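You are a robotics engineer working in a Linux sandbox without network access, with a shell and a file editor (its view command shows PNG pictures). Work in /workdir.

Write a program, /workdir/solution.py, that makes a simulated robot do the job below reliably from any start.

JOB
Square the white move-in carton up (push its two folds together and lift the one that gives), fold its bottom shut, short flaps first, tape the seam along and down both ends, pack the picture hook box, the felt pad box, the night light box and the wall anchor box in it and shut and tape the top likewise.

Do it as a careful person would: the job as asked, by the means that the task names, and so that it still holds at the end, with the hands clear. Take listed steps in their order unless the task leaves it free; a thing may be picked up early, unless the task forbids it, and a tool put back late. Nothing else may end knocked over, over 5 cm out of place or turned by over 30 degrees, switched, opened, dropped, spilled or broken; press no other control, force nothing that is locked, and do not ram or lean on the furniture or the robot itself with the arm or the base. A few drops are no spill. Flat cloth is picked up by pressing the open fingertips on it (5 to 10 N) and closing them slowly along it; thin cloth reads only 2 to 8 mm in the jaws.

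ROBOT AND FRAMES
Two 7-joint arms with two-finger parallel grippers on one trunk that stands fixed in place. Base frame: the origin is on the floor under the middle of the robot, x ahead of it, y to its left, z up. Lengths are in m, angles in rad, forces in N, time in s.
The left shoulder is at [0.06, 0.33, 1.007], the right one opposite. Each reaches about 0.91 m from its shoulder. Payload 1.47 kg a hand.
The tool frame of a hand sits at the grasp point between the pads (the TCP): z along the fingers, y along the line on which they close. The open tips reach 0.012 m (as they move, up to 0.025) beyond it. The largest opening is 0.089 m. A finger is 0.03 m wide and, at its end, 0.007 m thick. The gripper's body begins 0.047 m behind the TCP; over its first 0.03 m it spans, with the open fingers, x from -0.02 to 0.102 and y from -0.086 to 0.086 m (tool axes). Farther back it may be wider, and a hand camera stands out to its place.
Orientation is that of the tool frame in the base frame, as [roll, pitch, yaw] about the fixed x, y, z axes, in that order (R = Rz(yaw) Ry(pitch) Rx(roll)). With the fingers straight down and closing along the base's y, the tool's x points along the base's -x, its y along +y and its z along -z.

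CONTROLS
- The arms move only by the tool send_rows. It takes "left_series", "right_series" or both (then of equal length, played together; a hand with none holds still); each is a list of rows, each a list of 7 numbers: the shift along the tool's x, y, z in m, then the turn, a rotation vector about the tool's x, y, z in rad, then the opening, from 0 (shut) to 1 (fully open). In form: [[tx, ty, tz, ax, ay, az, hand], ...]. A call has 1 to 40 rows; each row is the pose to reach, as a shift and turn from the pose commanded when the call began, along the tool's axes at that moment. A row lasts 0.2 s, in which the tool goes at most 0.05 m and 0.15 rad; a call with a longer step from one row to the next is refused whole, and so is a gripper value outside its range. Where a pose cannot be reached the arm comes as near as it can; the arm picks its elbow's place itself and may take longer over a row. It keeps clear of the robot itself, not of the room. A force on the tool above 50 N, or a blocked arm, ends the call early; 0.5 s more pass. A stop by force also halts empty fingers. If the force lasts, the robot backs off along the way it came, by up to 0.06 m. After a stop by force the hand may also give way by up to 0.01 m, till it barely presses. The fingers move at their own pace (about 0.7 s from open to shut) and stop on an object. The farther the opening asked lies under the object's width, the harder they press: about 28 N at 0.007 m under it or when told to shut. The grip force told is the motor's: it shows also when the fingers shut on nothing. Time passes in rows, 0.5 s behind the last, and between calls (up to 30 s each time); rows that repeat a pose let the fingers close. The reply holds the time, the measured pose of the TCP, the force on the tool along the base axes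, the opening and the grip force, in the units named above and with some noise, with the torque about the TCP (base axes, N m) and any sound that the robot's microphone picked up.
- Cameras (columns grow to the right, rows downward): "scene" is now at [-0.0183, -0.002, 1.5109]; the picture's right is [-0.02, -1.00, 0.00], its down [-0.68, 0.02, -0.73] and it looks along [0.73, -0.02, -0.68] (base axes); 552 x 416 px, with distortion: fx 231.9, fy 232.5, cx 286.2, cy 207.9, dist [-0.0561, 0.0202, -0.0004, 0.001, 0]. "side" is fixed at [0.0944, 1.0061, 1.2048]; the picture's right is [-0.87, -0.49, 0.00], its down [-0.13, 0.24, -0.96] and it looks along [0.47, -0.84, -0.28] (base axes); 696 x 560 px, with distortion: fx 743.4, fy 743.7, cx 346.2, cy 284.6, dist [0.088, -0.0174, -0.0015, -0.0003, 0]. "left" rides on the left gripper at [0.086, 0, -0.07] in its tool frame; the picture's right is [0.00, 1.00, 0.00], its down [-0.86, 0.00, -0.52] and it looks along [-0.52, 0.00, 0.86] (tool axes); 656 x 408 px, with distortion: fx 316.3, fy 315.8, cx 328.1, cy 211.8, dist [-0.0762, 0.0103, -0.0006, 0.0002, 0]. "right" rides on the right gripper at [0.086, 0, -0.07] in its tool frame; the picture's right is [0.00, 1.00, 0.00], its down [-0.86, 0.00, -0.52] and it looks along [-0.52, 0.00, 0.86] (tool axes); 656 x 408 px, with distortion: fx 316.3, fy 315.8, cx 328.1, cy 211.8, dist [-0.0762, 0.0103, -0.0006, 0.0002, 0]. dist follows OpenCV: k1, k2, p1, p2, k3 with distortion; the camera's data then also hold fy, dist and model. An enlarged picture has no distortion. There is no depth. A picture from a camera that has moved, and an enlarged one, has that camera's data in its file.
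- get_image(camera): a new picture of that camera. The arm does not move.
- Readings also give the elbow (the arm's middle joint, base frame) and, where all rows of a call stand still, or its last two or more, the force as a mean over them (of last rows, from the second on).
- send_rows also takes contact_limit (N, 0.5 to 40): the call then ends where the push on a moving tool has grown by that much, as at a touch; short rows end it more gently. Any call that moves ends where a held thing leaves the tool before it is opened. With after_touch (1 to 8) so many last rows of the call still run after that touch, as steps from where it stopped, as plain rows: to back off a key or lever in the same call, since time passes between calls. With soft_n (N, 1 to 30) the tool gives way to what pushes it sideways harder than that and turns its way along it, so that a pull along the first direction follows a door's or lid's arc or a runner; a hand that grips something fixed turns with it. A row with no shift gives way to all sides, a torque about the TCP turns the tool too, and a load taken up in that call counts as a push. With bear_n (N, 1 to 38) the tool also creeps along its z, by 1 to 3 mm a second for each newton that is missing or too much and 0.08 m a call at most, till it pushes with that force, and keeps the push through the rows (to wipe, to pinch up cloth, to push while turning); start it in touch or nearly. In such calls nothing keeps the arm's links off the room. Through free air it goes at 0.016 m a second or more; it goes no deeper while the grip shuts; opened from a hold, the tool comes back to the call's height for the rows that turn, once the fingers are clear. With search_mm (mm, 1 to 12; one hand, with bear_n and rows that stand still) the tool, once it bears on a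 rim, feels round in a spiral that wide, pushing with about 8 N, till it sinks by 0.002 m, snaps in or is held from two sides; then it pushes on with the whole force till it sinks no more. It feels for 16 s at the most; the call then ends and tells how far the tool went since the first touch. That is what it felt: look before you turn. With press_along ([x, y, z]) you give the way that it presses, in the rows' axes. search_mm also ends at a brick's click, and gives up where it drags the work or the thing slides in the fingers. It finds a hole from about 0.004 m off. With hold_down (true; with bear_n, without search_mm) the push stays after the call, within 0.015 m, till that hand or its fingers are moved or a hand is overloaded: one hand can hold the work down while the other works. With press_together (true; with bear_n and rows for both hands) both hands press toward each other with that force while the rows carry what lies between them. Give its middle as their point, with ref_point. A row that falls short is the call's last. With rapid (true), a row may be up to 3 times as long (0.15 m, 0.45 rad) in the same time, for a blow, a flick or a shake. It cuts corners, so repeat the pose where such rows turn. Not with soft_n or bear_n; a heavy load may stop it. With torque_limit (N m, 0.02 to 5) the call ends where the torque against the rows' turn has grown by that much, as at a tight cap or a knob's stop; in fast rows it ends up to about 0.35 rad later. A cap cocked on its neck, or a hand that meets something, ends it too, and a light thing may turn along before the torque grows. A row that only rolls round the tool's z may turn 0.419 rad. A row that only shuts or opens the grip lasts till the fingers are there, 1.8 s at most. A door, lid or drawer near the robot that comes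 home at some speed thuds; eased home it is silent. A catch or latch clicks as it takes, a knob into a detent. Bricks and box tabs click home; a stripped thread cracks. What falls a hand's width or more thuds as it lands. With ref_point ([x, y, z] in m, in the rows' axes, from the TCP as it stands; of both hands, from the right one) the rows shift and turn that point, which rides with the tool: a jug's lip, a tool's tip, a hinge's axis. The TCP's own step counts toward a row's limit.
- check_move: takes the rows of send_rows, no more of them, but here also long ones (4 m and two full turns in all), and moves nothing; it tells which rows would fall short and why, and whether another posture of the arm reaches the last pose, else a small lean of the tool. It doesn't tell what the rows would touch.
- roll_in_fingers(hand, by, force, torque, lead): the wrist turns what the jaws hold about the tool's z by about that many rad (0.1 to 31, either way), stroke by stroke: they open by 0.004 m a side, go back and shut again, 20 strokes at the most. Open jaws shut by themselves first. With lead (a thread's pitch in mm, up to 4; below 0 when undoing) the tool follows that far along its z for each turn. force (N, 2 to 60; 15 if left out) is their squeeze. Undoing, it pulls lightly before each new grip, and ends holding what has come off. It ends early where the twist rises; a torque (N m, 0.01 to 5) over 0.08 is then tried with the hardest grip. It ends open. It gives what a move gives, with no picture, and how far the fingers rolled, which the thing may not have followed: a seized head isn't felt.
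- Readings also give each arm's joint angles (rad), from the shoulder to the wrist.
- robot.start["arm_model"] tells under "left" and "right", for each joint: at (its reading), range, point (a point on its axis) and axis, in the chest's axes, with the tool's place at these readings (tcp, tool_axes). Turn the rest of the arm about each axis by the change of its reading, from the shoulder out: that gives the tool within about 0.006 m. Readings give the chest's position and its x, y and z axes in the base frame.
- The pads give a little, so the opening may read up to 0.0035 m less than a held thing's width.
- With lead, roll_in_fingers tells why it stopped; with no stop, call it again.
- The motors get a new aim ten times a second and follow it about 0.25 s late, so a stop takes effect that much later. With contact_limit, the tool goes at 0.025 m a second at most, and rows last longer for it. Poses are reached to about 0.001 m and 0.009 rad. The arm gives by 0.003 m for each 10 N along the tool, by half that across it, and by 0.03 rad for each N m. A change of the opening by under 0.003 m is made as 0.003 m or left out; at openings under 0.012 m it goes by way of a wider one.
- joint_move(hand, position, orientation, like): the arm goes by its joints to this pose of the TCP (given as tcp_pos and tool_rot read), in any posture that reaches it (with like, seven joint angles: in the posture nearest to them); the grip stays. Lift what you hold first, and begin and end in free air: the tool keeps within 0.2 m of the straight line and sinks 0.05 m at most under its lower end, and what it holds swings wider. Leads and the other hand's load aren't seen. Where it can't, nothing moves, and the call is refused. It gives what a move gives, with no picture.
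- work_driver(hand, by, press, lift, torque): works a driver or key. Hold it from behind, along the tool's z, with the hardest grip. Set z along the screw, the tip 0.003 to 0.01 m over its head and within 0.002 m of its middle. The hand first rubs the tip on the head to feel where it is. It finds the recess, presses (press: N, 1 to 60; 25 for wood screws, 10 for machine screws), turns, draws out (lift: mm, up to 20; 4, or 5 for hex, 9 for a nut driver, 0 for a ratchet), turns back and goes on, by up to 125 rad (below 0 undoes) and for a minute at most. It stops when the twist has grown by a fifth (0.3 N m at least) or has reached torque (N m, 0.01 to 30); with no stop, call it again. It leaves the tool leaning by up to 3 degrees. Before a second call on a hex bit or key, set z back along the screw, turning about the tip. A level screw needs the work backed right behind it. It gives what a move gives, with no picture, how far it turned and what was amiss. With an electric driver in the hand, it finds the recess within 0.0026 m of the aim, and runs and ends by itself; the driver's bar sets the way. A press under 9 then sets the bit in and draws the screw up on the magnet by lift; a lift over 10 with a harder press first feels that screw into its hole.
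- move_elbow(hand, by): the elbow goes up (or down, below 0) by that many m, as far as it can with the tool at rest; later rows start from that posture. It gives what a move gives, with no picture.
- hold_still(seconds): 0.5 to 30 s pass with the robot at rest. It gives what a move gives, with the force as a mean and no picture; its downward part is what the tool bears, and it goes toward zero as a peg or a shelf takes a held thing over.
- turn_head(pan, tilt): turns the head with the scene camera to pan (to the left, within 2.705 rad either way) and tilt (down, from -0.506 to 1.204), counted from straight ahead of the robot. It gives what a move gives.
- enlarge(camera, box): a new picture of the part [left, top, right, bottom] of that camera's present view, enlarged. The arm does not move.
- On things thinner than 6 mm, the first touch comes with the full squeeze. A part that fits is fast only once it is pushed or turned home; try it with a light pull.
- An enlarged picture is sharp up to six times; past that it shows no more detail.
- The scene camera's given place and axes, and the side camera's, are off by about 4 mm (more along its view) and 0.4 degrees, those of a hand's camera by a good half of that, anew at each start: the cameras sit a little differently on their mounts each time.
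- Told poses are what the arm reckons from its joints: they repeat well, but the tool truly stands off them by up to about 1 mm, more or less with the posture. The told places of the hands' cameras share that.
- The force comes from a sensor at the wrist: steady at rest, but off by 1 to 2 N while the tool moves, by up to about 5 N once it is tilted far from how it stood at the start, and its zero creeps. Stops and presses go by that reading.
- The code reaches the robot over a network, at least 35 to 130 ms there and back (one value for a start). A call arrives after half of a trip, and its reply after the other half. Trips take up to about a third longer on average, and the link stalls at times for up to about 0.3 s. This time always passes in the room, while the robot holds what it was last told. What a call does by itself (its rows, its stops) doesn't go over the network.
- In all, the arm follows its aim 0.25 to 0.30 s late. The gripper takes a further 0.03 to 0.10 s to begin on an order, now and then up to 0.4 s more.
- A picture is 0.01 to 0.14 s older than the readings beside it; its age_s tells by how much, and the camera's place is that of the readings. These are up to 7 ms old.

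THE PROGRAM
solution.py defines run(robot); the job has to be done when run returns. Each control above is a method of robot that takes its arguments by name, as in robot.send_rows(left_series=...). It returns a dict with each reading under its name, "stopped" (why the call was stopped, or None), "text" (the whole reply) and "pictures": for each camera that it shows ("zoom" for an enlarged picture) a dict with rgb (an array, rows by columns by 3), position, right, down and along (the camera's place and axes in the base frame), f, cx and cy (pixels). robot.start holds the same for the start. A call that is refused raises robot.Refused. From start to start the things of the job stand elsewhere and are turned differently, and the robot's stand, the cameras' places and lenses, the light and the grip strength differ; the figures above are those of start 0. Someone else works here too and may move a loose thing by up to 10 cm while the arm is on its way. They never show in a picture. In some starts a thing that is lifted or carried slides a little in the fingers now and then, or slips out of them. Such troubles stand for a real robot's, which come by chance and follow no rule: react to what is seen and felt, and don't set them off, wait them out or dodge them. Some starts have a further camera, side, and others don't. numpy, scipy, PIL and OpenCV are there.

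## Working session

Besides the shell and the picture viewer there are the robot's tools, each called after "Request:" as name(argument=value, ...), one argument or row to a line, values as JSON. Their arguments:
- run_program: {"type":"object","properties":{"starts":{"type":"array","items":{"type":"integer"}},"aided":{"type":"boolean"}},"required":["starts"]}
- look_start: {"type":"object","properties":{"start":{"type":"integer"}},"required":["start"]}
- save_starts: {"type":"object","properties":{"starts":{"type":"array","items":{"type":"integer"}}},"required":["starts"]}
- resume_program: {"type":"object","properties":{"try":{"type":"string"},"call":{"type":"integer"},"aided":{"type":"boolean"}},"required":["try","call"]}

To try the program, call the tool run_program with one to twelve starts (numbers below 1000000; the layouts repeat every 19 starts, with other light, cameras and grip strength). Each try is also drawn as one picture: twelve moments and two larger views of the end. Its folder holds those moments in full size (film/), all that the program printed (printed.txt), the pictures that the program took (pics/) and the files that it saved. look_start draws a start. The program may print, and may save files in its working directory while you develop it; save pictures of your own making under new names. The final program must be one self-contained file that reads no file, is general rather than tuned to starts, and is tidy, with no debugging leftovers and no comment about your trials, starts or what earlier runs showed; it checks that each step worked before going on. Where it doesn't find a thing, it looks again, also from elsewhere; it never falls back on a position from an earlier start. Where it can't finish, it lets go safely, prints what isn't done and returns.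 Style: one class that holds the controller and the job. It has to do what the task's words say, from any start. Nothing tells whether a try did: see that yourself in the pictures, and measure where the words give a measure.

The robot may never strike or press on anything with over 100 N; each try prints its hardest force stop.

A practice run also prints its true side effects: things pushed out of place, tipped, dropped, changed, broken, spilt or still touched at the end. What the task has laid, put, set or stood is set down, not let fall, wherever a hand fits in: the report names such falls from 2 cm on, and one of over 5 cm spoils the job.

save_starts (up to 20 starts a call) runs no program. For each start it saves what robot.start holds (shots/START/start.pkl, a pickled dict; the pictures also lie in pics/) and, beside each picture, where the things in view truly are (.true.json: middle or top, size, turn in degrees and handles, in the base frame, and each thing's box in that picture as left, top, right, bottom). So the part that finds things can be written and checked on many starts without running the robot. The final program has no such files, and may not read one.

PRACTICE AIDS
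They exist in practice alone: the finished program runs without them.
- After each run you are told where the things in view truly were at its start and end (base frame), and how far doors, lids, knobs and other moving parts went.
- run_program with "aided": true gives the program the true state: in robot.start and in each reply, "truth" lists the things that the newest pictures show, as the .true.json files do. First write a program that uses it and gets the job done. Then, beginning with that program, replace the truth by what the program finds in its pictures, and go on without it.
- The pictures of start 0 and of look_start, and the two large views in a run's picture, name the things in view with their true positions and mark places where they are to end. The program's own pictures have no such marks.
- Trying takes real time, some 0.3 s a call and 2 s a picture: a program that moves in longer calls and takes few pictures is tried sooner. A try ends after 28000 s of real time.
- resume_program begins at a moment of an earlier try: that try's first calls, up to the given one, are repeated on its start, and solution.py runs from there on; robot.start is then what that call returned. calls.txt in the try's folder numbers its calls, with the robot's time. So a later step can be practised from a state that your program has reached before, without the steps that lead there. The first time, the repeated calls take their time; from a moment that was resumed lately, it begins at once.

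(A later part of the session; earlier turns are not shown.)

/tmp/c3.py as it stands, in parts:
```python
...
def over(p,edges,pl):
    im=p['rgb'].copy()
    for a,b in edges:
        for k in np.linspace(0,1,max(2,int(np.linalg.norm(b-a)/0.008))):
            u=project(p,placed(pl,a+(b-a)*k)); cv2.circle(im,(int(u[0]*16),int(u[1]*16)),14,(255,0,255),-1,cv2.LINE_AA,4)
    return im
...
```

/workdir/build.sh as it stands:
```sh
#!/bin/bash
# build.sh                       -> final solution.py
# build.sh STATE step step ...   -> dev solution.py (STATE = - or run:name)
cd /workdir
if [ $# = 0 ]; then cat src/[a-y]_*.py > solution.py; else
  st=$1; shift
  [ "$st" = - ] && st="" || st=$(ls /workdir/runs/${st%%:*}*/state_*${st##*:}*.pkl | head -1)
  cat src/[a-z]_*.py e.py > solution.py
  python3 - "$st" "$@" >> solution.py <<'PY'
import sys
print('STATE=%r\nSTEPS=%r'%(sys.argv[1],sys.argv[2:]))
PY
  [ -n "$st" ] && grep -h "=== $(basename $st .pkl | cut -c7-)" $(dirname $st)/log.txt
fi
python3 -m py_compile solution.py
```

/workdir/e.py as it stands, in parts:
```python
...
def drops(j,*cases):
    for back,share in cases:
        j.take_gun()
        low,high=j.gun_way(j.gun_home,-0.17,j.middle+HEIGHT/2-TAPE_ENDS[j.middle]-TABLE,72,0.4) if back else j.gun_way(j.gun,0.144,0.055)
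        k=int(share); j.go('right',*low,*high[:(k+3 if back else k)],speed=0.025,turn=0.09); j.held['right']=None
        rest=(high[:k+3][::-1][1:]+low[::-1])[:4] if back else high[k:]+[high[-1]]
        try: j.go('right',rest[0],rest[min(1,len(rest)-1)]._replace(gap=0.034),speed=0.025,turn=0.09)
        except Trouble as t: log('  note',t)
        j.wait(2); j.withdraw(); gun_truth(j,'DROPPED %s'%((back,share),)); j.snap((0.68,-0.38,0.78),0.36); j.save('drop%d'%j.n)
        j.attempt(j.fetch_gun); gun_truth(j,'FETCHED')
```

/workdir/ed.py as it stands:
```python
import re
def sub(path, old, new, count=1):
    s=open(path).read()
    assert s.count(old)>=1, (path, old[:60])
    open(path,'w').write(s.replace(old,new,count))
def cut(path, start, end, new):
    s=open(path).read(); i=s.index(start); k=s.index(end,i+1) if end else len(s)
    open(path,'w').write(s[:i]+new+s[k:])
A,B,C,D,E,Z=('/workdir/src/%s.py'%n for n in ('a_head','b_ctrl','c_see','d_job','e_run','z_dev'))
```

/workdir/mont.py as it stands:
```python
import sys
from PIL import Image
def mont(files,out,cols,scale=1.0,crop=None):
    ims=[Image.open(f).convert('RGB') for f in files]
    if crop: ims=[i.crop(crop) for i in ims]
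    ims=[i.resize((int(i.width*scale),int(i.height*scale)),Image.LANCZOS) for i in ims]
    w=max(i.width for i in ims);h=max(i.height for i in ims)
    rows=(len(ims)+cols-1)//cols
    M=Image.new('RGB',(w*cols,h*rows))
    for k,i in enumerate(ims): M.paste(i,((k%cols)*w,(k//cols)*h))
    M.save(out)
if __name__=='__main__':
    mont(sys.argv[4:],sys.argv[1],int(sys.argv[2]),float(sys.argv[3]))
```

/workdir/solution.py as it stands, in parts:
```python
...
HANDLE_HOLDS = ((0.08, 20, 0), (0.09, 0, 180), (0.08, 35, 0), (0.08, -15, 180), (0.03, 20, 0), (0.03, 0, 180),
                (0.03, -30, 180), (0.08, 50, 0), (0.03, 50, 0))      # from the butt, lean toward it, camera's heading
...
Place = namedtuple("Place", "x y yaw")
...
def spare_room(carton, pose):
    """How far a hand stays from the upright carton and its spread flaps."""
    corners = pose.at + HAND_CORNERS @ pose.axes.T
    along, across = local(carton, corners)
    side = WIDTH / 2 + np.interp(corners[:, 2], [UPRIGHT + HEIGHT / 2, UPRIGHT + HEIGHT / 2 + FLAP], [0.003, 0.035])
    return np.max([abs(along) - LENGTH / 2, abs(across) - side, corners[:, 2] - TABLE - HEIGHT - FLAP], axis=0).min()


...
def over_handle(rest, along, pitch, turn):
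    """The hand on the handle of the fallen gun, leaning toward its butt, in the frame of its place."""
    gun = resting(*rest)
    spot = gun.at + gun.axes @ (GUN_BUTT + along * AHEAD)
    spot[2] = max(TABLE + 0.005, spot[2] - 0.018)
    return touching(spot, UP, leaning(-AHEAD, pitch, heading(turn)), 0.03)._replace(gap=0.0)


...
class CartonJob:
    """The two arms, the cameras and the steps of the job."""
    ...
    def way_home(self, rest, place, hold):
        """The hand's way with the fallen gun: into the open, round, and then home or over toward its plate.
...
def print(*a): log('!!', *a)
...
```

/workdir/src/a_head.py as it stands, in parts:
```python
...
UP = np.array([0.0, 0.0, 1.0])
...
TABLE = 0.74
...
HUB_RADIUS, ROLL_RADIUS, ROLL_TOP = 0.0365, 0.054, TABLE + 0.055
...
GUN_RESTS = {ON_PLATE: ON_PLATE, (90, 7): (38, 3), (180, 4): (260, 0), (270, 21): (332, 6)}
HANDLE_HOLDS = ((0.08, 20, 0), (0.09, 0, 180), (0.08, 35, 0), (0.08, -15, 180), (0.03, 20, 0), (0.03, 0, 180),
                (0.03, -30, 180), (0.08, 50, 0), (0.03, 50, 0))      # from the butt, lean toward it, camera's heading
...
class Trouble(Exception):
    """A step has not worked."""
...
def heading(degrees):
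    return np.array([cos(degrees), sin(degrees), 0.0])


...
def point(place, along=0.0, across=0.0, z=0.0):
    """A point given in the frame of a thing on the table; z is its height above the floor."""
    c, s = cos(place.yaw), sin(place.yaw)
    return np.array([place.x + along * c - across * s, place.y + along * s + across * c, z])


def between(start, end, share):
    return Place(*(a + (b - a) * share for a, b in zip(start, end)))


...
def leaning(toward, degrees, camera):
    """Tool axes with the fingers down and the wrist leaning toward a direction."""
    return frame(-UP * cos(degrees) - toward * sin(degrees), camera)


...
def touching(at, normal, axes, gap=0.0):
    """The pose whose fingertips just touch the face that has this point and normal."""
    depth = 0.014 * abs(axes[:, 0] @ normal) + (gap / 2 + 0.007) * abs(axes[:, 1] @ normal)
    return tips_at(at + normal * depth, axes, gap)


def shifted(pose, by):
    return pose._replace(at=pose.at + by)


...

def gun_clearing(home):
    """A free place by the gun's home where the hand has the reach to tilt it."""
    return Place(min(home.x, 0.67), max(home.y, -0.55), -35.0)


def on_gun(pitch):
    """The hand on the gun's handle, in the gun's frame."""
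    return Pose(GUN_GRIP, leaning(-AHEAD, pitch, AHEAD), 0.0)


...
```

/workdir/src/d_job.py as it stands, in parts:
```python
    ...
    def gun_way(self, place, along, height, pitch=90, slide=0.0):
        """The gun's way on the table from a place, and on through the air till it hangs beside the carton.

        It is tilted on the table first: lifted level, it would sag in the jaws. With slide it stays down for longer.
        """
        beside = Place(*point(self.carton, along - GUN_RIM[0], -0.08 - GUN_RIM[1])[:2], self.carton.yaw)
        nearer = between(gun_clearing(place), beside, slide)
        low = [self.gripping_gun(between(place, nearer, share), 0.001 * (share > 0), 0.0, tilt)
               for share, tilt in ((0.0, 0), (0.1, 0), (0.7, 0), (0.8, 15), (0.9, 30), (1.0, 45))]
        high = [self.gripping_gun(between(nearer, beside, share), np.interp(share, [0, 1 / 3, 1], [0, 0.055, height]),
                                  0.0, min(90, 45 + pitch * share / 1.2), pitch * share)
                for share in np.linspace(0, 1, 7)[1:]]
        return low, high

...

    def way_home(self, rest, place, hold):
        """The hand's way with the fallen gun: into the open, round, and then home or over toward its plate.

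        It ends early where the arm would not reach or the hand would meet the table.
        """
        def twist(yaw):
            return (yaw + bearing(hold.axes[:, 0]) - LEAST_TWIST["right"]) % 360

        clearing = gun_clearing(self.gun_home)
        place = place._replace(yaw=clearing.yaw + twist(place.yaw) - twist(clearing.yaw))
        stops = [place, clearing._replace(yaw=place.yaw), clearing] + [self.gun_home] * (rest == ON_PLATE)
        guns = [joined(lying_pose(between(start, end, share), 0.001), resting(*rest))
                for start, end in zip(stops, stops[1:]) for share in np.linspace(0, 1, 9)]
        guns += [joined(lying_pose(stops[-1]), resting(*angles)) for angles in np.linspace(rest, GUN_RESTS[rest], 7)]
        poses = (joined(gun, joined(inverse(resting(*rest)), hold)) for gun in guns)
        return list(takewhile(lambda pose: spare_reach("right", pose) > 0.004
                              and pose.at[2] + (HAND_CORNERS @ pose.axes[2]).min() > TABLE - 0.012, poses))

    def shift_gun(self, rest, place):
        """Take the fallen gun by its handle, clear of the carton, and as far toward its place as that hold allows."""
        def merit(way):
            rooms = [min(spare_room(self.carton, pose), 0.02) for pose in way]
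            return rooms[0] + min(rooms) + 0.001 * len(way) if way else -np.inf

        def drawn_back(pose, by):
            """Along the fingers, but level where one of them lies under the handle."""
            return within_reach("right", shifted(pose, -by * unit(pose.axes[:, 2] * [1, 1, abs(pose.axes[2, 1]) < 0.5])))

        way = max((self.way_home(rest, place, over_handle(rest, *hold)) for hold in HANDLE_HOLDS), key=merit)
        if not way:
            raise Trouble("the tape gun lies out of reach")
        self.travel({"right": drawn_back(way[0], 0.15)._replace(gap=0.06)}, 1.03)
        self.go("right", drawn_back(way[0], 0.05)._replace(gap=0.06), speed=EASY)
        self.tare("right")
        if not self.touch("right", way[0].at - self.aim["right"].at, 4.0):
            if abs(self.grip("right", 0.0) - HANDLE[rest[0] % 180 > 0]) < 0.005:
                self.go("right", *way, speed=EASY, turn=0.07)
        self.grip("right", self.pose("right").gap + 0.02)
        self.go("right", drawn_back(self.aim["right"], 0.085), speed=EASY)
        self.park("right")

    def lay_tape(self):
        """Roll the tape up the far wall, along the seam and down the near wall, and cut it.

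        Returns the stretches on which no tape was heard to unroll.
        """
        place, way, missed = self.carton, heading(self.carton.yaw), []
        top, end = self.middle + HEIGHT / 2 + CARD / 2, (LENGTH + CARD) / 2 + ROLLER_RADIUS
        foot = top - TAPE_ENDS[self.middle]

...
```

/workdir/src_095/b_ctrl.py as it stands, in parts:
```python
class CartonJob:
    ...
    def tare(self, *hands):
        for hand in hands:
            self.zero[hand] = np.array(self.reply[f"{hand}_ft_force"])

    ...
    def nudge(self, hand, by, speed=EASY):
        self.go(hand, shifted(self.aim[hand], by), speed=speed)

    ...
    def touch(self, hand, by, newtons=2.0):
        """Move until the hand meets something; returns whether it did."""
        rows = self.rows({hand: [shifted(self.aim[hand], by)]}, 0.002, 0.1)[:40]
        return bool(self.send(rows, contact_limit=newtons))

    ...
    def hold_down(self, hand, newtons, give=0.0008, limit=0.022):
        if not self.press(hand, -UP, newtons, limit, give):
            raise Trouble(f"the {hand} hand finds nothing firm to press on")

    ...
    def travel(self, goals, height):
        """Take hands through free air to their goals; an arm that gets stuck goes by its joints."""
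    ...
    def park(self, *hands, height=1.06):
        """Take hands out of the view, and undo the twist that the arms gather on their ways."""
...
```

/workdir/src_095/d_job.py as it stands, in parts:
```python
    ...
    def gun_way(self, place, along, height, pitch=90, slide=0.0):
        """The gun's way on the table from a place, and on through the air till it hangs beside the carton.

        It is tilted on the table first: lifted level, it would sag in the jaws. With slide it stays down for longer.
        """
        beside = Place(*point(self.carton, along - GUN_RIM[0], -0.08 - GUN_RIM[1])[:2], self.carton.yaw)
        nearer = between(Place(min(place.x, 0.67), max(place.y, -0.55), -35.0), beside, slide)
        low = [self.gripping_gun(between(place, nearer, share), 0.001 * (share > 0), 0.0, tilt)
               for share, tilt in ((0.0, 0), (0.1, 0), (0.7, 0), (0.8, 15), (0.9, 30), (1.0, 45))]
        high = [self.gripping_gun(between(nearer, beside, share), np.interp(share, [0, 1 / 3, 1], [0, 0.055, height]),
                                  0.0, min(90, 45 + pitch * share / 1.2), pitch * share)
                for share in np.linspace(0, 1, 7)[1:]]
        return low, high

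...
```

```bash
cd /workdir; cut -c1-170 runs/100_start144/log.txt | head -26; cat > wy.py <<'EOF'
from solution import *
from builtins import print
j=CartonJob.__new__(CartonJob)
def show(home,carton,rest,place):
    j.gun_home=home; j.carton=carton; print(rest,place)
    for h in HANDLE_HOLDS:
        w=j.way_home(rest,place,over_handle(rest,*h)); r=[spare_room(carton,p) for p in w]
        print('  ',h,len(w),w and np.round([r[0],min(r)],3))
show(Place(0.634,-0.6,15),Place(0.546,-0.2965,-14.7),(270,21),Place(0.574,-0.472,154.5))
show(Place(0.634,-0.6,15),Place(0.546,-0.2965,-14.7),(270,21),Place(0.59,-0.5,158))
show(Place(0.7,-0.5,0),Place(0.62,-0.147,-14.7),(270,21),Place(0.67,-0.344,157))
show(Place(0.7,-0.5,0),Place(0.62,-0.147,-14.7),(180,4),Place(0.59,-0.464,156))
EOF
python3 wy.py
```

```text
=== x0 call 129 t=304 carton (0.5460,-0.2965,-14.7) L-0.9,-0.1,0.1,1.8,0.0,1.4,-0.8 R-1.0,-0.1,0.2,1.8,0.0,1.4,-0.8
130 enlarge | C=0.524,-0.372,0.866/-15/90 lbf=93 lw=88 rbf=93 pad=0.559,-0.082,0.763/-79/0 ligh=0.636,0.050,0.768/-79/0 hook=0.538,0.032,0.766/-79/0 gun=0.608,-0.484,0.78
  fit 1 (0.6340,-0.6008,15.3) -> (0.6190,-0.5881,24.9) seen 0.04 0.2s
135 R0.450,-0.481,1.100 F0.6,0.0,0.0 | kbf=-2
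137 R0.380,-0.640,1.080 F0.1,-0.2,0.1 | 
  note fallen (270, 21) (0.5740,-0.4680,159.0) ([0.608, -0.484, 0.789], 157.0, 90, 'handle off [-1. -6.  1.]')
138 R0.719,-0.524,0.922 F0.1,-0.1,0.3 | leaf=0.925,-0.258,0.873/-99/0
139 R0.721,-0.524,0.821 F0.3,0.0,0.2 | ktf=1 t-sh=0.941,-0.762,0.786/0/0
140 R0.721,-0.523,0.771 F0.0,0.0,0.0 | 
141 R0.721,-0.524,0.772 F-0.7,0.3,-0.1 w0.0340 | gun=0.608,-0.482,0.789/159/90
142 R0.736,-0.544,0.772 F-0.1,-0.4,-0.2 w0.0340 | gun=0.623,-0.501,0.789/159/90
143 R0.736,-0.544,0.772 F-0.1,-0.1,0.0 | 
144 R0.729,-0.541,0.857 F-0.2,0.0,0.0 | 
145 R0.379,-0.640,1.081 F-0.4,-0.2,0.1 | 
  fit 2 (0.6340,-0.6008,15.3) -> (0.6138,-0.5839,16.9) seen 0.11 0.1s
  note fallen (270, 21) (0.5900,-0.4920,159.0) ([0.623, -0.501, 0.789], 159.0, 90, 'handle off [-1.  3.  1.]')
148 R0.714,-0.541,0.925 F-0.2,-0.1,-1.3 | 
149 R0.714,-0.540,0.917 F-0.2,0.2,-0.3 | 
150 R0.730,-0.545,0.817 F0.0,-0.1,0.0 | 
151 R0.736,-0.547,0.767 F-0.2,0.0,-0.1 | 
152 R0.736,-0.547,0.767 F1.1,0.0,-0.9 w0.0340 | gun=0.622,-0.502,0.789/158/90
153 R0.736,-0.547,0.767 F0.6,-0.2,-0.7 w0.0340 | 
154 R0.736,-0.547,0.767 F-0.1,0.1,-0.2 | 
155 R0.727,-0.544,0.852 F0.1,0.4,0.3 | 
156 R0.381,-0.640,1.079 F-0.3,0.1,-0.2 | 
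  fit 3 (0.6340,-0.6008,15.3) -> (0.6202,-0.5869,9.4) seen 0.10 0.1s
(270, 21) Place(x=0.574, y=-0.472, yaw=154.5)
   (0.08, 20, 0) 0 []
   (0.09, 0, 180) 25 [ 0.033 -0.039]
   (0.08, 35, 0) 0 []
   (0.08, -15, 180) 25 [ 0.007 -0.032]
   (0.03, 20, 0) 0 []
   (0.03, 0, 180) 3 [0.063 0.063]
   (0.03, -30, 180) 25 [ 0.023 -0.03 ]
   (0.08, 50, 0) 0 []
   (0.03, 50, 0) 0 []
(270, 21) Place(x=0.59, y=-0.5, yaw=158)
   (0.08, 20, 0) 0 []
   (0.09, 0, 180) 25 [ 0.053 -0.042]
   (0.08, 35, 0) 0 []
   (0.08, -15, 180) 25 [ 0.028 -0.033]
   (0.03, 20, 0) 0 []
   (0.03, 0, 180) 1 [0.085 0.085]
   (0.03, -30, 180) 25 [ 0.043 -0.03 ]
   (0.08, 50, 0) 0 []
   (0.03, 50, 0) 0 []
(270, 21) Place(x=0.67, y=-0.344, yaw=157)
   (0.08, 20, 0) 0 []
   (0.09, 0, 180) 5 [0.056 0.056]
   (0.08, 35, 0) 0 []
   (0.08, -15, 180) 25 [0.024 0.024]
   (0.03, 20, 0) 0 []
   (0.03, 0, 180) 0 []
   (0.03, -30, 180) 25 [0.036 0.027]
   (0.08, 50, 0) 0 []
   (0.03, 50, 0) 0 []
(180, 4) Place(x=0.59, y=-0.464, yaw=156)
   (0.08, 20, 0) 0 []
   (0.09, 0, 180) 7 [0.188 0.188]
   (0.08, 35, 0) 0 []
   (0.08, -15, 180) 25 [0.187 0.052]
   (0.03, 20, 0) 0 []
   (0.03, 0, 180) 2 [0.198 0.198]
   (0.03, -30, 180) 25 [0.192 0.027]
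   (0.08, 50, 0) 0 []
   (0.03, 50, 0) 0 []
```

```bash
cd /workdir; cat > tmp_edit.py <<'EOF'
from ed import *
sub(D,'return rooms[0] + min(rooms) + 0.001 * len(way) if way else -np.inf','return rooms[0] + min(rooms) + 0.01 * len(way) if way else -np.inf')
sub(D,'        clearing = gun_clearing(self.gun_home)\n','        clearing = Place(self.table_edge + 0.2, min(-0.55, self.carton.y - 0.34), -35.0)\n')
cut(A,'def gun_clearing(','def on_gun(','')
sub(D,'nearer = between(gun_clearing(place), beside, slide)','nearer = between(Place(min(place.x, 0.67), max(place.y, -0.55), -35.0), beside, slide)')
EOF
python3 tmp_edit.py; grep -n "nearer = " src_095/d_job.py src/d_job.py; ./build.sh; sed -i 's/j.gun_home=home;/j.gun_home=home; j.table_edge=E;/; s/def show(home,carton,rest,place):/def show(home,carton,rest,place,E=0.42):/' wy.py; cat >> wy.py <<'EOF'
show(Place(0.634,-0.6,15),Place(0.546,-0.2965,-14.7),(180,4),Place(0.59,-0.5,158),0.45)
show(Place(0.634,-0.6,15),Place(0.546,-0.2965,-14.7),(270,21),Place(0.65,-0.63,-35),0.45)
show(Place(0.634,-0.6,15),Place(0.546,-0.2965,-14.7),(90,7),Place(0.65,-0.5,-35),0.39)
show(Place(0.76,-0.6,15),Place(0.546,-0.2965,-14.7),(0,0),Place(0.6,-0.63,-25),0.39)
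show(Place(0.76,-0.51,1),Place(0.63,-0.15,-14.7),(180,4),Place(0.82,-0.34,-88),0.45)
EOF
python3 wy.py
```

```text
src_095/d_job.py:650:        nearer = between(Place(min(place.x, 0.67), max(place.y, -0.55), -35.0), beside, slide)
src/d_job.py:650:        nearer = between(Place(min(place.x, 0.67), max(place.y, -0.55), -35.0), beside, slide)
(270, 21) Place(x=0.574, y=-0.472, yaw=154.5)
   (0.08, 20, 0) 0 []
   (0.09, 0, 180) 7 [0.033 0.033]
   (0.08, 35, 0) 0 []
   (0.08, -15, 180) 25 [0.007 0.007]
   (0.03, 20, 0) 0 []
   (0.03, 0, 180) 3 [0.063 0.063]
   (0.03, -30, 180) 24 [0.023 0.012]
   (0.08, 50, 0) 0 []
   (0.03, 50, 0) 0 []
(270, 21) Place(x=0.59, y=-0.5, yaw=158)
   (0.08, 20, 0) 0 []
   (0.09, 0, 180) 6 [0.053 0.053]
   (0.08, 35, 0) 0 []
   (0.08, -15, 180) 25 [0.028 0.028]
   (0.03, 20, 0) 0 []
   (0.03, 0, 180) 1 [0.085 0.085]
   (0.03, -30, 180) 24 [0.043 0.013]
   (0.08, 50, 0) 0 []
   (0.03, 50, 0) 0 []
(270, 21) Place(x=0.67, y=-0.344, yaw=157)
   (0.08, 20, 0) 0 []
   (0.09, 0, 180) 25 [0.056 0.056]
   (0.08, 35, 0) 0 []
   (0.08, -15, 180) 25 [0.024 0.024]
   (0.03, 20, 0) 0 []
   (0.03, 0, 180) 0 []
   (0.03, -30, 180) 25 [0.036 0.036]
   (0.08, 50, 0) 0 []
   (0.03, 50, 0) 0 []
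(180, 4) Place(x=0.59, y=-0.464, yaw=156)
   (0.08, 20, 0) 0 []
   (0.09, 0, 180) 25 [0.188 0.102]
   (0.08, 35, 0) 0 []
   (0.08, -15, 180) 25 [0.187 0.109]
   (0.03, 20, 0) 0 []
   (0.03, 0, 180) 3 [0.198 0.198]
   (0.03, -30, 180) 25 [0.192 0.084]
   (0.08, 50, 0) 0 []
   (0.03, 50, 0) 0 []
(180, 4) Place(x=0.59, y=-0.5, yaw=158)
   (0.08, 20, 0) 0 []
   (0.09, 0, 180) 5 [0.058 0.058]
   (0.08, 35, 0) 0 []
   (0.08, -15, 180) 25 [0.058 0.029]
   (0.03, 20, 0) 0 []
   (0.03, 0, 180) 1 [0.105 0.105]
   (0.03, -30, 180) 25 [0.069 0.021]
   (0.08, 50, 0) 0 []
   (0.03, 50, 0) 0 []
(270, 21) Place(x=0.65, y=-0.63, yaw=-35)
   (0.08, 20, 0) 25 [0.068 0.068]
   (0.09, 0, 180) 25 [0.099 0.099]
   (0.08, 35, 0) 25 [0.067 0.067]
   (0.08, -15, 180) 24 [0.104 0.104]
   (0.03, 20, 0) 25 [0.059 0.059]
   (0.03, 0, 180) 25 [0.08 0.08]
   (0.03, -30, 180) 23 [0.094 0.094]
   (0.08, 50, 0) 25 [0.073 0.073]
   (0.03, 50, 0) 25 [0.059 0.059]
(90, 7) Place(x=0.65, y=-0.5, yaw=-35)
   (0.08, 20, 0) 25 [-0.039 -0.039]
   (0.09, 0, 180) 25 [-0.015 -0.015]
   (0.08, 35, 0) 25 [-0.045 -0.045]
   (0.08, -15, 180) 25 [-0.005 -0.005]
   (0.03, 20, 0) 25 [-0.056 -0.056]
   (0.03, 0, 180) 25 [-0.046 -0.046]
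   (0.03, -30, 180) 25 [-0.033 -0.033]
   (0.08, 50, 0) 25 [-0.05 -0.05]
   (0.03, 50, 0) 25 [-0.068 -0.068]
(0, 0) Place(x=0.6, y=-0.63, yaw=-25)
   (0.08, 20, 0) 34 [0.142 0.118]
   (0.09, 0, 180) 34 [0.15  0.137]
   (0.08, 35, 0) 34 [0.14  0.116]
   (0.08, -15, 180) 26 [0.152 0.128]
   (0.03, 20, 0) 34 [0.133 0.1  ]
   (0.03, 0, 180) 34 [0.139 0.124]
   (0.03, -30, 180) 25 [0.146 0.138]
   (0.08, 50, 0) 34 [0.137 0.12 ]
   (0.03, 50, 0) 34 [0.128 0.103]
(180, 4) Place(x=0.82, y=-0.34, yaw=-88)
   (0.08, 20, 0) 0 []
   (0.09, 0, 180) 0 []
   (0.08, 35, 0) 0 []
   (0.08, -15, 180) 0 []
   (0.03, 20, 0) 0 []
   (0.03, 0, 180) 0 []
   (0.03, -30, 180) 0 []
   (0.08, 50, 0) 0 []
   (0.03, 50, 0) 0 []
```

```bash
cd /workdir; cat > tmp_edit.py <<'EOF'
from ed import *
cut(D,'        way = max((self.way_home(','        self.travel({"right": drawn_back','''        way = max((self.way_home(rest, place, over_handle(rest, *hold)) for hold in HANDLE_HOLDS), key=merit)
        if len(way) < 4:
            return self.drag_gun(rest, place)
''')
sub(D,'    def lay_tape(self):','''    def drag_gun(self, rest, place):
        """Press on the roll of a gun whose handle is out of reach, and draw it nearer."""
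        nearer, top = heading(-155), TABLE + 2 * ROLL_RADIUS if rest[0] % 180 else ROLL_TOP
        pose = touching(point(place, z=top), UP, leaning(nearer, 45, -nearer))
        self.travel({"right": shifted(pose, 0.04 * UP)}, 1.03)
        self.tare("right")
        if self.touch("right", pose.at - 0.02 * UP - self.aim["right"].at):
            self.hold_down("right", 8.0, 0.0004)
            self.nudge("right", 0.13 * nearer, 0.008)
        self.nudge("right", 0.05 * UP)
        self.park("right")

    def lay_tape(self):''')
EOF
python3 tmp_edit.py; ./build.sh 099_start145:drop117 'j.attempt(j.fetch_gun)' 'gun_truth(j,"FETCHED")'
```

```text
=== drop117 call 117 t=290 carton (0.5820,-0.1190,-22.5) L-0.8,-0.1,0.0,1.8,0.0,1.4,-0.8 R-0.7,-0.1,-0.0,1.8,0.0,1.4,-0.8
```

Request:
resume_program(
  try="099_start145",
  call=117,
  aided=true,
)

```text
start 145: the program ran to its end; ended at 820 s after 148 calls; force stops 0; side effects: none; picture: runs/101_start145/film.png
truly, at the start (base frame, m): picture hook box middle [0.62, 0.228, 0.766], turned -90.0 degrees; white move-in carton inside top [0.545, -0.28, 0.818], turned -90.0 degrees; felt pad box middle [0.62, 0.112, 0.763], turned -90.0 degrees; night light box middle [0.72, 0.228, 0.768], turned -90.0 degrees; wall anchor box middle [0.72, 0.112, 0.765], turned -90.0 degrees; white move-in carton left bottom flap middle [0.505, -0.245, 0.748], turned to 0.0 degrees (shut 90.0, open 0.0); white move-in carton front bottom flap middle [0.501, -0.28, 0.742], turned to 0.0 degrees (shut 90.0, open 0.0); white move-in carton left wall middle [0.59, -0.245, 0.748], turned to 2.0 degrees (shut 90.0, open 0.0); white move-in carton back bottom flap middle [0.501, -0.43, 0.751], turned to 0.0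 degrees (shut 90.0, open 0.0); white move-in carton right bottom flap middle [0.505, -0.465, 0.744], turned to -0.0 degrees (shut 90.0, open 0.0); white move-in carton back wall middle [0.59, -0.43, 0.751], turned to 178.0 degrees (shut 90.0, open 0.0); white move-in carton left top flap middle [0.675, -0.245, 0.748], turned to 0.0 degrees (shut 90.0, open 0.0); white move-in carton front top flap middle [0.679, -0.28, 0.742], turned to 0.0 degrees (shut 90.0, open 0.0)
truly, at the end (base frame, m): white move-in carton middle [0.551, -0.186, 0.866], turned -24.0 degrees; picture hook box middle [0.62, 0.228, 0.766], turned -90.0 degrees; white move-in carton inside top [0.582, -0.116, 0.911], turned -24.0 degrees; felt pad box middle [0.62, 0.112, 0.763], turned -90.0 degrees; night light box middle [0.72, 0.228, 0.768], turned -90.0 degrees; wall anchor box middle [0.72, 0.112, 0.765], turned -90.0 degrees; red tape gun middle [0.621, -0.624, 0.769], turned 0.0 degrees
truly, parts that move: white move-in carton left bottom flap turns from 90 (shut) to 0 (open) degrees: 0 at the start, 0 to 157.8 on the way, 95.5 at the end; white move-in carton front bottom flap turns from 90 (shut) to 0 (open) degrees: 0 at the start, 0 to 0.3 on the way, -0 at the end; white move-in carton left wall turns from 90 (shut) to 0 (open) degrees: 2 at the start, 2 to 135 on the way, 87.8 at the end; white move-in carton back bottom flap turns from 90 (shut) to 0 (open) degrees: 0 at the start, -1.5 to 0 on the way, -1.4 at the end; white move-in carton right bottom flap turns from 90 (shut) to 0 (open) degrees: -0 at the start, -0 to 150.7 on the way, 91.2 at the end; white move-in carton back wall turns from 90 (shut) to 0 (open) degrees: 178 at the start, 45 to 178 on the way, 92.2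 at the end; white move-in carton left top flap turns from 90 (shut) to 0 (open) degrees: 0 at the start, 0 to 0 on the way, -0 at the end; white move-in carton front top flap turns from 90 (shut) to 0 (open) degrees: 0 at the start, 0 to 0.3 on the way, 0.3 at the end
```

```bash
cd /workdir; cut -c1-150 runs/101_start145/log.txt | grep "note\|!!\|gun=\|leaf\|TOUCH\|reach" | head -60; python3 mont.py v/a.png 5 0.55 $(ls runs/101_start145/pics/*zoom.png | head -20)
```

```text
123 R0.450,-0.480,1.099 F0.3,-0.3,0.4 | lbf=96 rbf=91 gun=0.729,-0.284,0.789/-108/90
  note fallen (270, 21) (0.7220,-0.3200,-108.0) ([0.729, -0.284, 0.789], -108.0, 90, 'handle off [-3.  1.  1.]')
126 R0.741,-0.258,0.932 F0.2,0.1,0.8 | kbf=-2 leaf=0.900,-0.280,0.873/-90/0
128 R0.750,-0.231,0.830 F-0.1,-0.3,0.1 TOUCH | 
  note fallen (270, 21) (0.7220,-0.3240,-108.0) ([0.729, -0.284, 0.789], -108.0, 90, 'handle off [-3.  5.  1.]')
142 R0.750,-0.235,0.831 F0.2,-0.2,-0.7 TOUCH | 
143 R0.750,-0.236,0.831 F0.0,-0.1,-0.3 | gun=0.729,-0.285,0.789/-107/90
  note fallen (270, 21) (0.7220,-0.3240,-108.0) ([0.729, -0.285, 0.789], -107.0, 90, 'handle off [-4.  5.  1.]')
157 R0.750,-0.234,0.831 F0.0,-0.6,-0.2 TOUCH | 
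  note fallen (270, 21) (0.7220,-0.3240,-108.0) ([0.729, -0.285, 0.789], -107.0, 90, 'handle off [-4.  5.  1.]')
171 R0.749,-0.236,0.832 F0.2,-0.7,-0.3 TOUCH | 
  note fallen (270, 21) (0.7220,-0.3240,-108.0) ([0.729, -0.285, 0.789], -107.0, 90, 'handle off [-4.  4.  1.]')
185 R0.750,-0.235,0.832 F0.5,0.1,0.1 TOUCH | 
  note fallen (270, 21) (0.7220,-0.3240,-108.0) ([0.729, -0.285, 0.789], -107.0, 90, 'handle off [-4.  4.  1.]')
199 R0.750,-0.236,0.832 F-0.1,-0.4,-1.1 TOUCH | 
  note fallen (270, 21) (0.7180,-0.3240,-105.0) ([0.729, -0.285, 0.789], -107.0, 90, 'handle off [6. 3. 1.]')
214 R0.744,-0.223,0.789 F-0.3,0.1,0.2 w0.0468 | gun=0.733,-0.286,0.791/-102/94
215 R0.744,-0.223,0.789 F-0.3,0.5,0.1 | C=0.551,-0.186,0.866/-24/90 kbf=-1 gun=0.731,-0.286,0.789/-105/90
!! Trouble: the tape gun does not get back to its place
  note fallen (270, 21) (0.7260,-0.3240,-105.0) ([0.731, -0.286, 0.789], -105.0, 90, 'handle off [-4.  3.  1.]')
228 R0.749,-0.233,0.830 F-0.5,-0.5,-1.1 TOUCH | 
  note fallen (270, 21) (0.7260,-0.3240,-103.5) ([0.731, -0.286, 0.789], -105.0, 90, 'handle off [-1.  2.  1.]')
244 R0.747,-0.221,0.788 F0.5,-0.1,-0.3 w0.0340 | gun=0.730,-0.286,0.789/-104/90
245 R0.558,-0.454,0.788 F0.1,0.0,0.0 w0.0340 | lw=88 gun=0.585,-0.516,0.790/-66/90
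246 R0.502,-0.515,0.791 F0.2,-0.2,2.0 w0.0340 | gun=0.566,-0.536,0.787/-35/29
247 R0.502,-0.515,0.790 F0.5,0.2,1.4 | gun=0.564,-0.547,0.779/-39/12
248 R0.505,-0.600,0.791 F1.0,0.2,1.0 | gun=0.564,-0.590,0.777/-6/8
249 R0.439,-0.621,1.071 F0.6,0.3,-0.2 | gun=0.563,-0.590,0.769/-17/0
  note fallen (0, 0) (0.6020,-0.5920,-16.5) ([0.563, -0.59, 0.769], -17.0, 0, 'handle off [-2. -0.  0.]')
258 R0.478,-0.583,0.780 F-0.1,0.4,-0.8 w0.0221 QR-0.6,0.3,0.1,2.4,0.5,0.1,-0.7 | gun=0.563,-0.590,0.769/-16/0
259 R0.537,-0.641,0.779 F-0.2,1.2,-0.2 w0.0221 QR-0.8,0.5,0.2,2.1,0.4,0.3,-1.0 | t-sh=0.941,-0.762,0.786/0/0 gun=0.621,-0.624,0.769/0/0
  note FETCHED ([0.621, -0.624, 0.769], 0.0, 0, [0.528, -0.641, 0.769]) carton [0.551, -0.186, 0.866] -24.0
```

View /workdir/v/a.png

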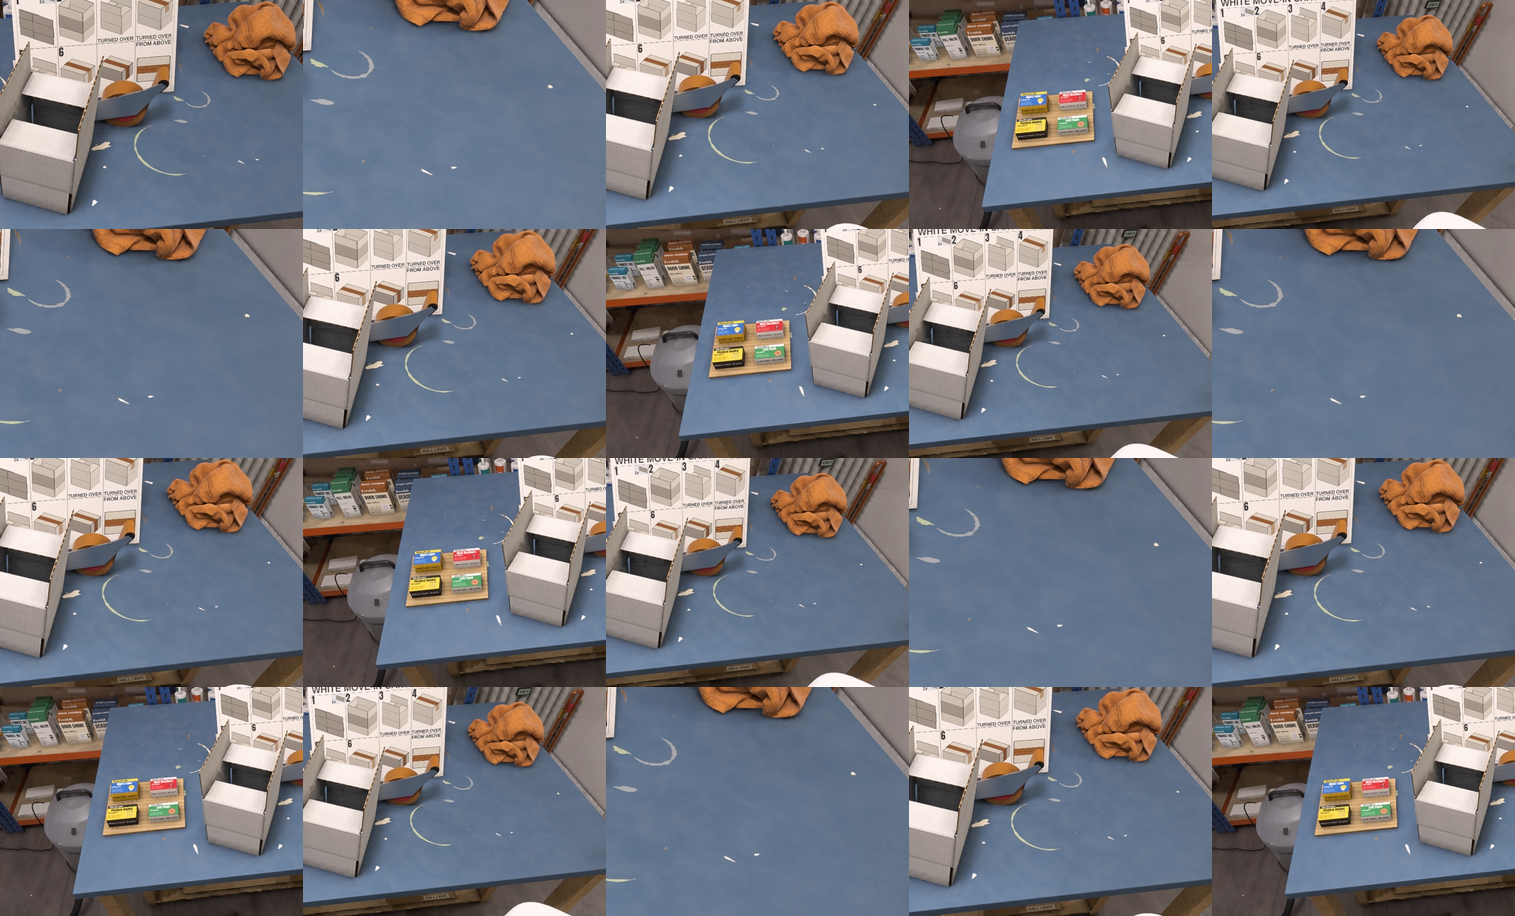

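```bash
cd /workdir; cat > tmp_edit.py <<'EOF'
from ed import *
cut(A,'HANDLE_HOLDS = ','TAPE_ENDS','''HANDLE_HOLDS = ((0.07, 20, 0), (0.07, 0, 180), (0.07, 35, 0), (0.07, -15, 180), (0.03, 20, 0), (0.03, 0, 180),
                (0.03, -30, 180), (0.07, 50, 0), (0.03, 50, 0))      # from the butt, lean toward it, camera's heading
''')
sub(D,'        clearing = Place(self.table_edge + 0.2, min(-0.55, self.carton.y - 0.34), -35.0)\n','        clearing = self.clearing()\n')
sub(D,'    def way_home(self','''    def clearing(self):
        """Where there is room to turn the gun round and tip it over."""
        return Place(self.table_edge + 0.2, min(-0.55, self.carton.y - 0.34), -35.0)

    def way_home(self''')
sub(D,'self.nudge("right", 0.13 * nearer, 0.008)','self.nudge("right", (point(self.clearing()) - point(place)) / 2, 0.008)')
sub(D,'and draw it nearer."""','and draw it toward the clearing."""')
sub(D,'nearer, top = heading(-155),','lean, top = heading(-155),')
sub(D,'leaning(nearer, 45, -nearer))','leaning(lean, 45, -lean))')
EOF
python3 tmp_edit.py; ./build.sh 099_start145:drop117 'j.drag_gun(*j.find_fallen_gun())' 'gun_truth(j,"DRAGGED")' 'j.attempt(j.fetch_gun)' 'gun_truth(j,"FETCHED")'
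```

```text
=== drop117 call 117 t=290 carton (0.5820,-0.1190,-22.5) L-0.8,-0.1,0.0,1.8,0.0,1.4,-0.8 R-0.7,-0.1,-0.0,1.8,0.0,1.4,-0.8
```

Request:
resume_program(
  try="099_start145",
  call=117,
  aided=true,
)

```text
start 145: the program ran to its end; ended at 463 s after 48 calls; force stops 0; side effects: none; picture: runs/102_start145/film.png
truly, at the start (base frame, m): picture hook box middle [0.62, 0.228, 0.766], turned -90.0 degrees; white move-in carton inside top [0.545, -0.28, 0.818], turned -90.0 degrees; felt pad box middle [0.62, 0.112, 0.763], turned -90.0 degrees; night light box middle [0.72, 0.228, 0.768], turned -90.0 degrees; wall anchor box middle [0.72, 0.112, 0.765], turned -90.0 degrees; white move-in carton left bottom flap middle [0.505, -0.245, 0.748], turned to 0.0 degrees (shut 90.0, open 0.0); white move-in carton front bottom flap middle [0.501, -0.28, 0.742], turned to 0.0 degrees (shut 90.0, open 0.0); white move-in carton left wall middle [0.59, -0.245, 0.748], turned to 2.0 degrees (shut 90.0, open 0.0); white move-in carton back bottom flap middle [0.501, -0.43, 0.751], turned to 0.0 degrees (shut 90.0, open 0.0); white move-in carton right bottom flap middle [0.505, -0.465, 0.744], turned to -0.0 degrees (shut 90.0, open 0.0); white move-in carton back wall middle [0.59, -0.43, 0.751], turned to 178.0 degrees (shut 90.0, open 0.0); white move-in carton left top flap middle [0.675, -0.245, 0.748], turned to 0.0 degrees (shut 90.0, open 0.0); white move-in carton front top flap middle [0.679, -0.28, 0.742], turned to 0.0 degrees (shut 90.0, open 0.0)
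truly, at the end (base frame, m): white move-in carton middle [0.553, -0.187, 0.866], turned -24.0 degrees; picture hook box middle [0.62, 0.228, 0.766], turned -90.0 degrees; white move-in carton inside top [0.584, -0.117, 0.911], turned -24.0 degrees; felt pad box middle [0.62, 0.112, 0.763], turned -90.0 degrees; night light box middle [0.72, 0.228, 0.768], turned -90.0 degrees; wall anchor box middle [0.72, 0.112, 0.765], turned -90.0 degrees; red tape gun middle [0.62, -0.625, 0.769], turned 0.0 degrees
truly, parts that move: white move-in carton left bottom flap turns from 90 (shut) to 0 (open) degrees: 0 at the start, 0 to 95.6 on the way, 95.6 at the end; white move-in carton front bottom flap turns from 90 (shut) to 0 (open) degrees: 0 at the start, 0 to 0 on the way, -0 at the end; white move-in carton left wall turns from 90 (shut) to 0 (open) degrees: 2 at the start, 2 to 88.3 on the way, 88.3 at the end; white move-in carton back bottom flap turns from 90 (shut) to 0 (open) degrees: 0 at the start, -1.5 to 0 on the way, -1.5 at the end; white move-in carton right bottom flap turns from 90 (shut) to 0 (open) degrees: -0 at the start, -0 to 91.2 on the way, 91.2 at the end; white move-in carton back wall turns from 90 (shut) to 0 (open) degrees: 178 at the start, 91.7 to 178 on the way, 91.7 at the end; white move-in carton left top flap turns from 90 (shut) to 0 (open) degrees: 0 at the start, 0 to 0 on the way, -0 at the end; white move-in carton front top flap turns from 90 (shut) to 0 (open) degrees: 0 at the start, 0 to 0.3 on the way, 0.3 at the end
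```

```bash
cd /workdir; cut -c1-150 runs/102_start145/log.txt | grep "note\|!!\|gun=\|leaf\|TOUCH\|reach" | head -30
```

```text
122 R0.450,-0.479,1.099 F0.2,0.1,0.7 | lbf=96 rbf=91 gun=0.729,-0.284,0.789/-108/90
  note fallen (270, 21) (0.7220,-0.3200,-108.0) ([0.729, -0.284, 0.789], -108.0, 90, 'handle off [-3.  1.  1.]')
125 R0.705,-0.328,0.913 F0.3,0.1,0.6 QR-0.4,0.4,0.5,2.0,1.0,0.2,-1.5 | kbf=-2 leaf=0.900,-0.280,0.873/-90/0
126 R0.705,-0.326,0.874 F-0.2,-0.3,-0.5 TOUCH QR-0.5,0.5,0.6,2.0,1.1,0.1,-1.6 | gun=0.729,-0.284,0.790/-107/90
127 R0.706,-0.327,0.874 F1.8,-1.1,-5.2 QR-0.5,0.5,0.6,2.0,1.1,0.1,-1.6 | gun=0.729,-0.285,0.790/-107/90
128 R0.706,-0.327,0.874 F2.0,-0.7,-6.6 QR-0.5,0.5,0.6,2.0,1.1,0.1,-1.6 | gun=0.729,-0.284,0.790/-107/90
129 R0.645,-0.442,0.869 F-0.5,-0.5,-0.3 QR-0.8,0.4,0.6,2.1,1.2,0.3,-1.9 | lw=88 gun=0.720,-0.319,0.810/-114/90
130 R0.645,-0.442,0.919 F0.1,0.1,0.0 QR-0.8,0.3,0.5,2.1,1.1,0.4,-1.7 | leaf=0.901,-0.280,0.873/-90/0 gun=0.735,-0.280,0.789/-111/90
  note DRAGGED None carton [0.553, -0.187, 0.866] -24.0
  note fallen (270, 21) (0.7220,-0.3160,-112.5) ([0.735, -0.28, 0.789], -111.0, 90, 'handle off [-3.  3.  1.]')
144 R0.765,-0.212,0.786 F0.3,0.5,-0.4 w0.0340 | leaf=0.904,-0.282,0.873/-91/0 gun=0.736,-0.281,0.789/-113/90
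145 R0.564,-0.444,0.786 F0.2,-0.5,-3.4 w0.0340 | gun=0.588,-0.515,0.789/-71/90
146 R0.496,-0.511,0.789 F0.5,-0.1,1.1 w0.0340 | gun=0.565,-0.537,0.786/-36/28
147 R0.496,-0.511,0.788 F0.5,-0.3,1.4 | gun=0.563,-0.550,0.778/-40/9
148 R0.499,-0.596,0.788 F0.6,-0.1,1.1 | gun=0.563,-0.592,0.777/-7/7
149 R0.435,-0.621,1.068 F0.3,0.5,0.2 | gun=0.568,-0.592,0.769/-23/0
  note fallen (0, 0) (0.6020,-0.6000,-24.0) ([0.568, -0.592, 0.769], -23.0, 0, 'handle off [ 1. -1.  0.]')
158 R0.475,-0.573,0.780 F-0.2,0.5,-1.2 w0.0221 QR-0.7,0.3,0.1,2.5,0.2,0.0,-0.4 | gun=0.568,-0.593,0.769/-22/0
159 R0.527,-0.642,0.779 F0.0,-0.2,-2.6 w0.0221 QR-1.0,0.5,0.3,2.1,0.2,0.3,-0.8 | t-sh=0.941,-0.762,0.786/0/0 gun=0.620,-0.625,0.769/0/1
161 R0.527,-0.641,0.778 F-0.3,0.1,-0.6 QR-1.0,0.5,0.3,2.1,0.2,0.3,-0.8 | gun=0.620,-0.625,0.769/0/0
  note FETCHED ([0.62, -0.625, 0.769], 0.0, 0, [0.527, -0.642, 0.769]) carton [0.553, -0.187, 0.866] -24.0
```

```bash
cd /workdir; cat > tmp_edit.py <<'EOF'
from ed import *
cut(D,'    def drag_gun(','    def lay_tape(','')
sub(D,'            return self.drag_gun(rest, place)\n','            raise Trouble("the tape gun lies out of reach")\n')
cut(D,'    def clearing(self):','    def way_home(','')
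sub(D,'        clearing = self.clearing()\n','        clearing = Place(self.table_edge + 0.2, min(-0.55, self.carton.y - 0.34), -35.0)\n')
EOF
python3 tmp_edit.py; ./build.sh - '0:6' 'drops(j,(0,1),(0,2),(0,1),(0,3),(0,5))'
```

```text
(no output)
```

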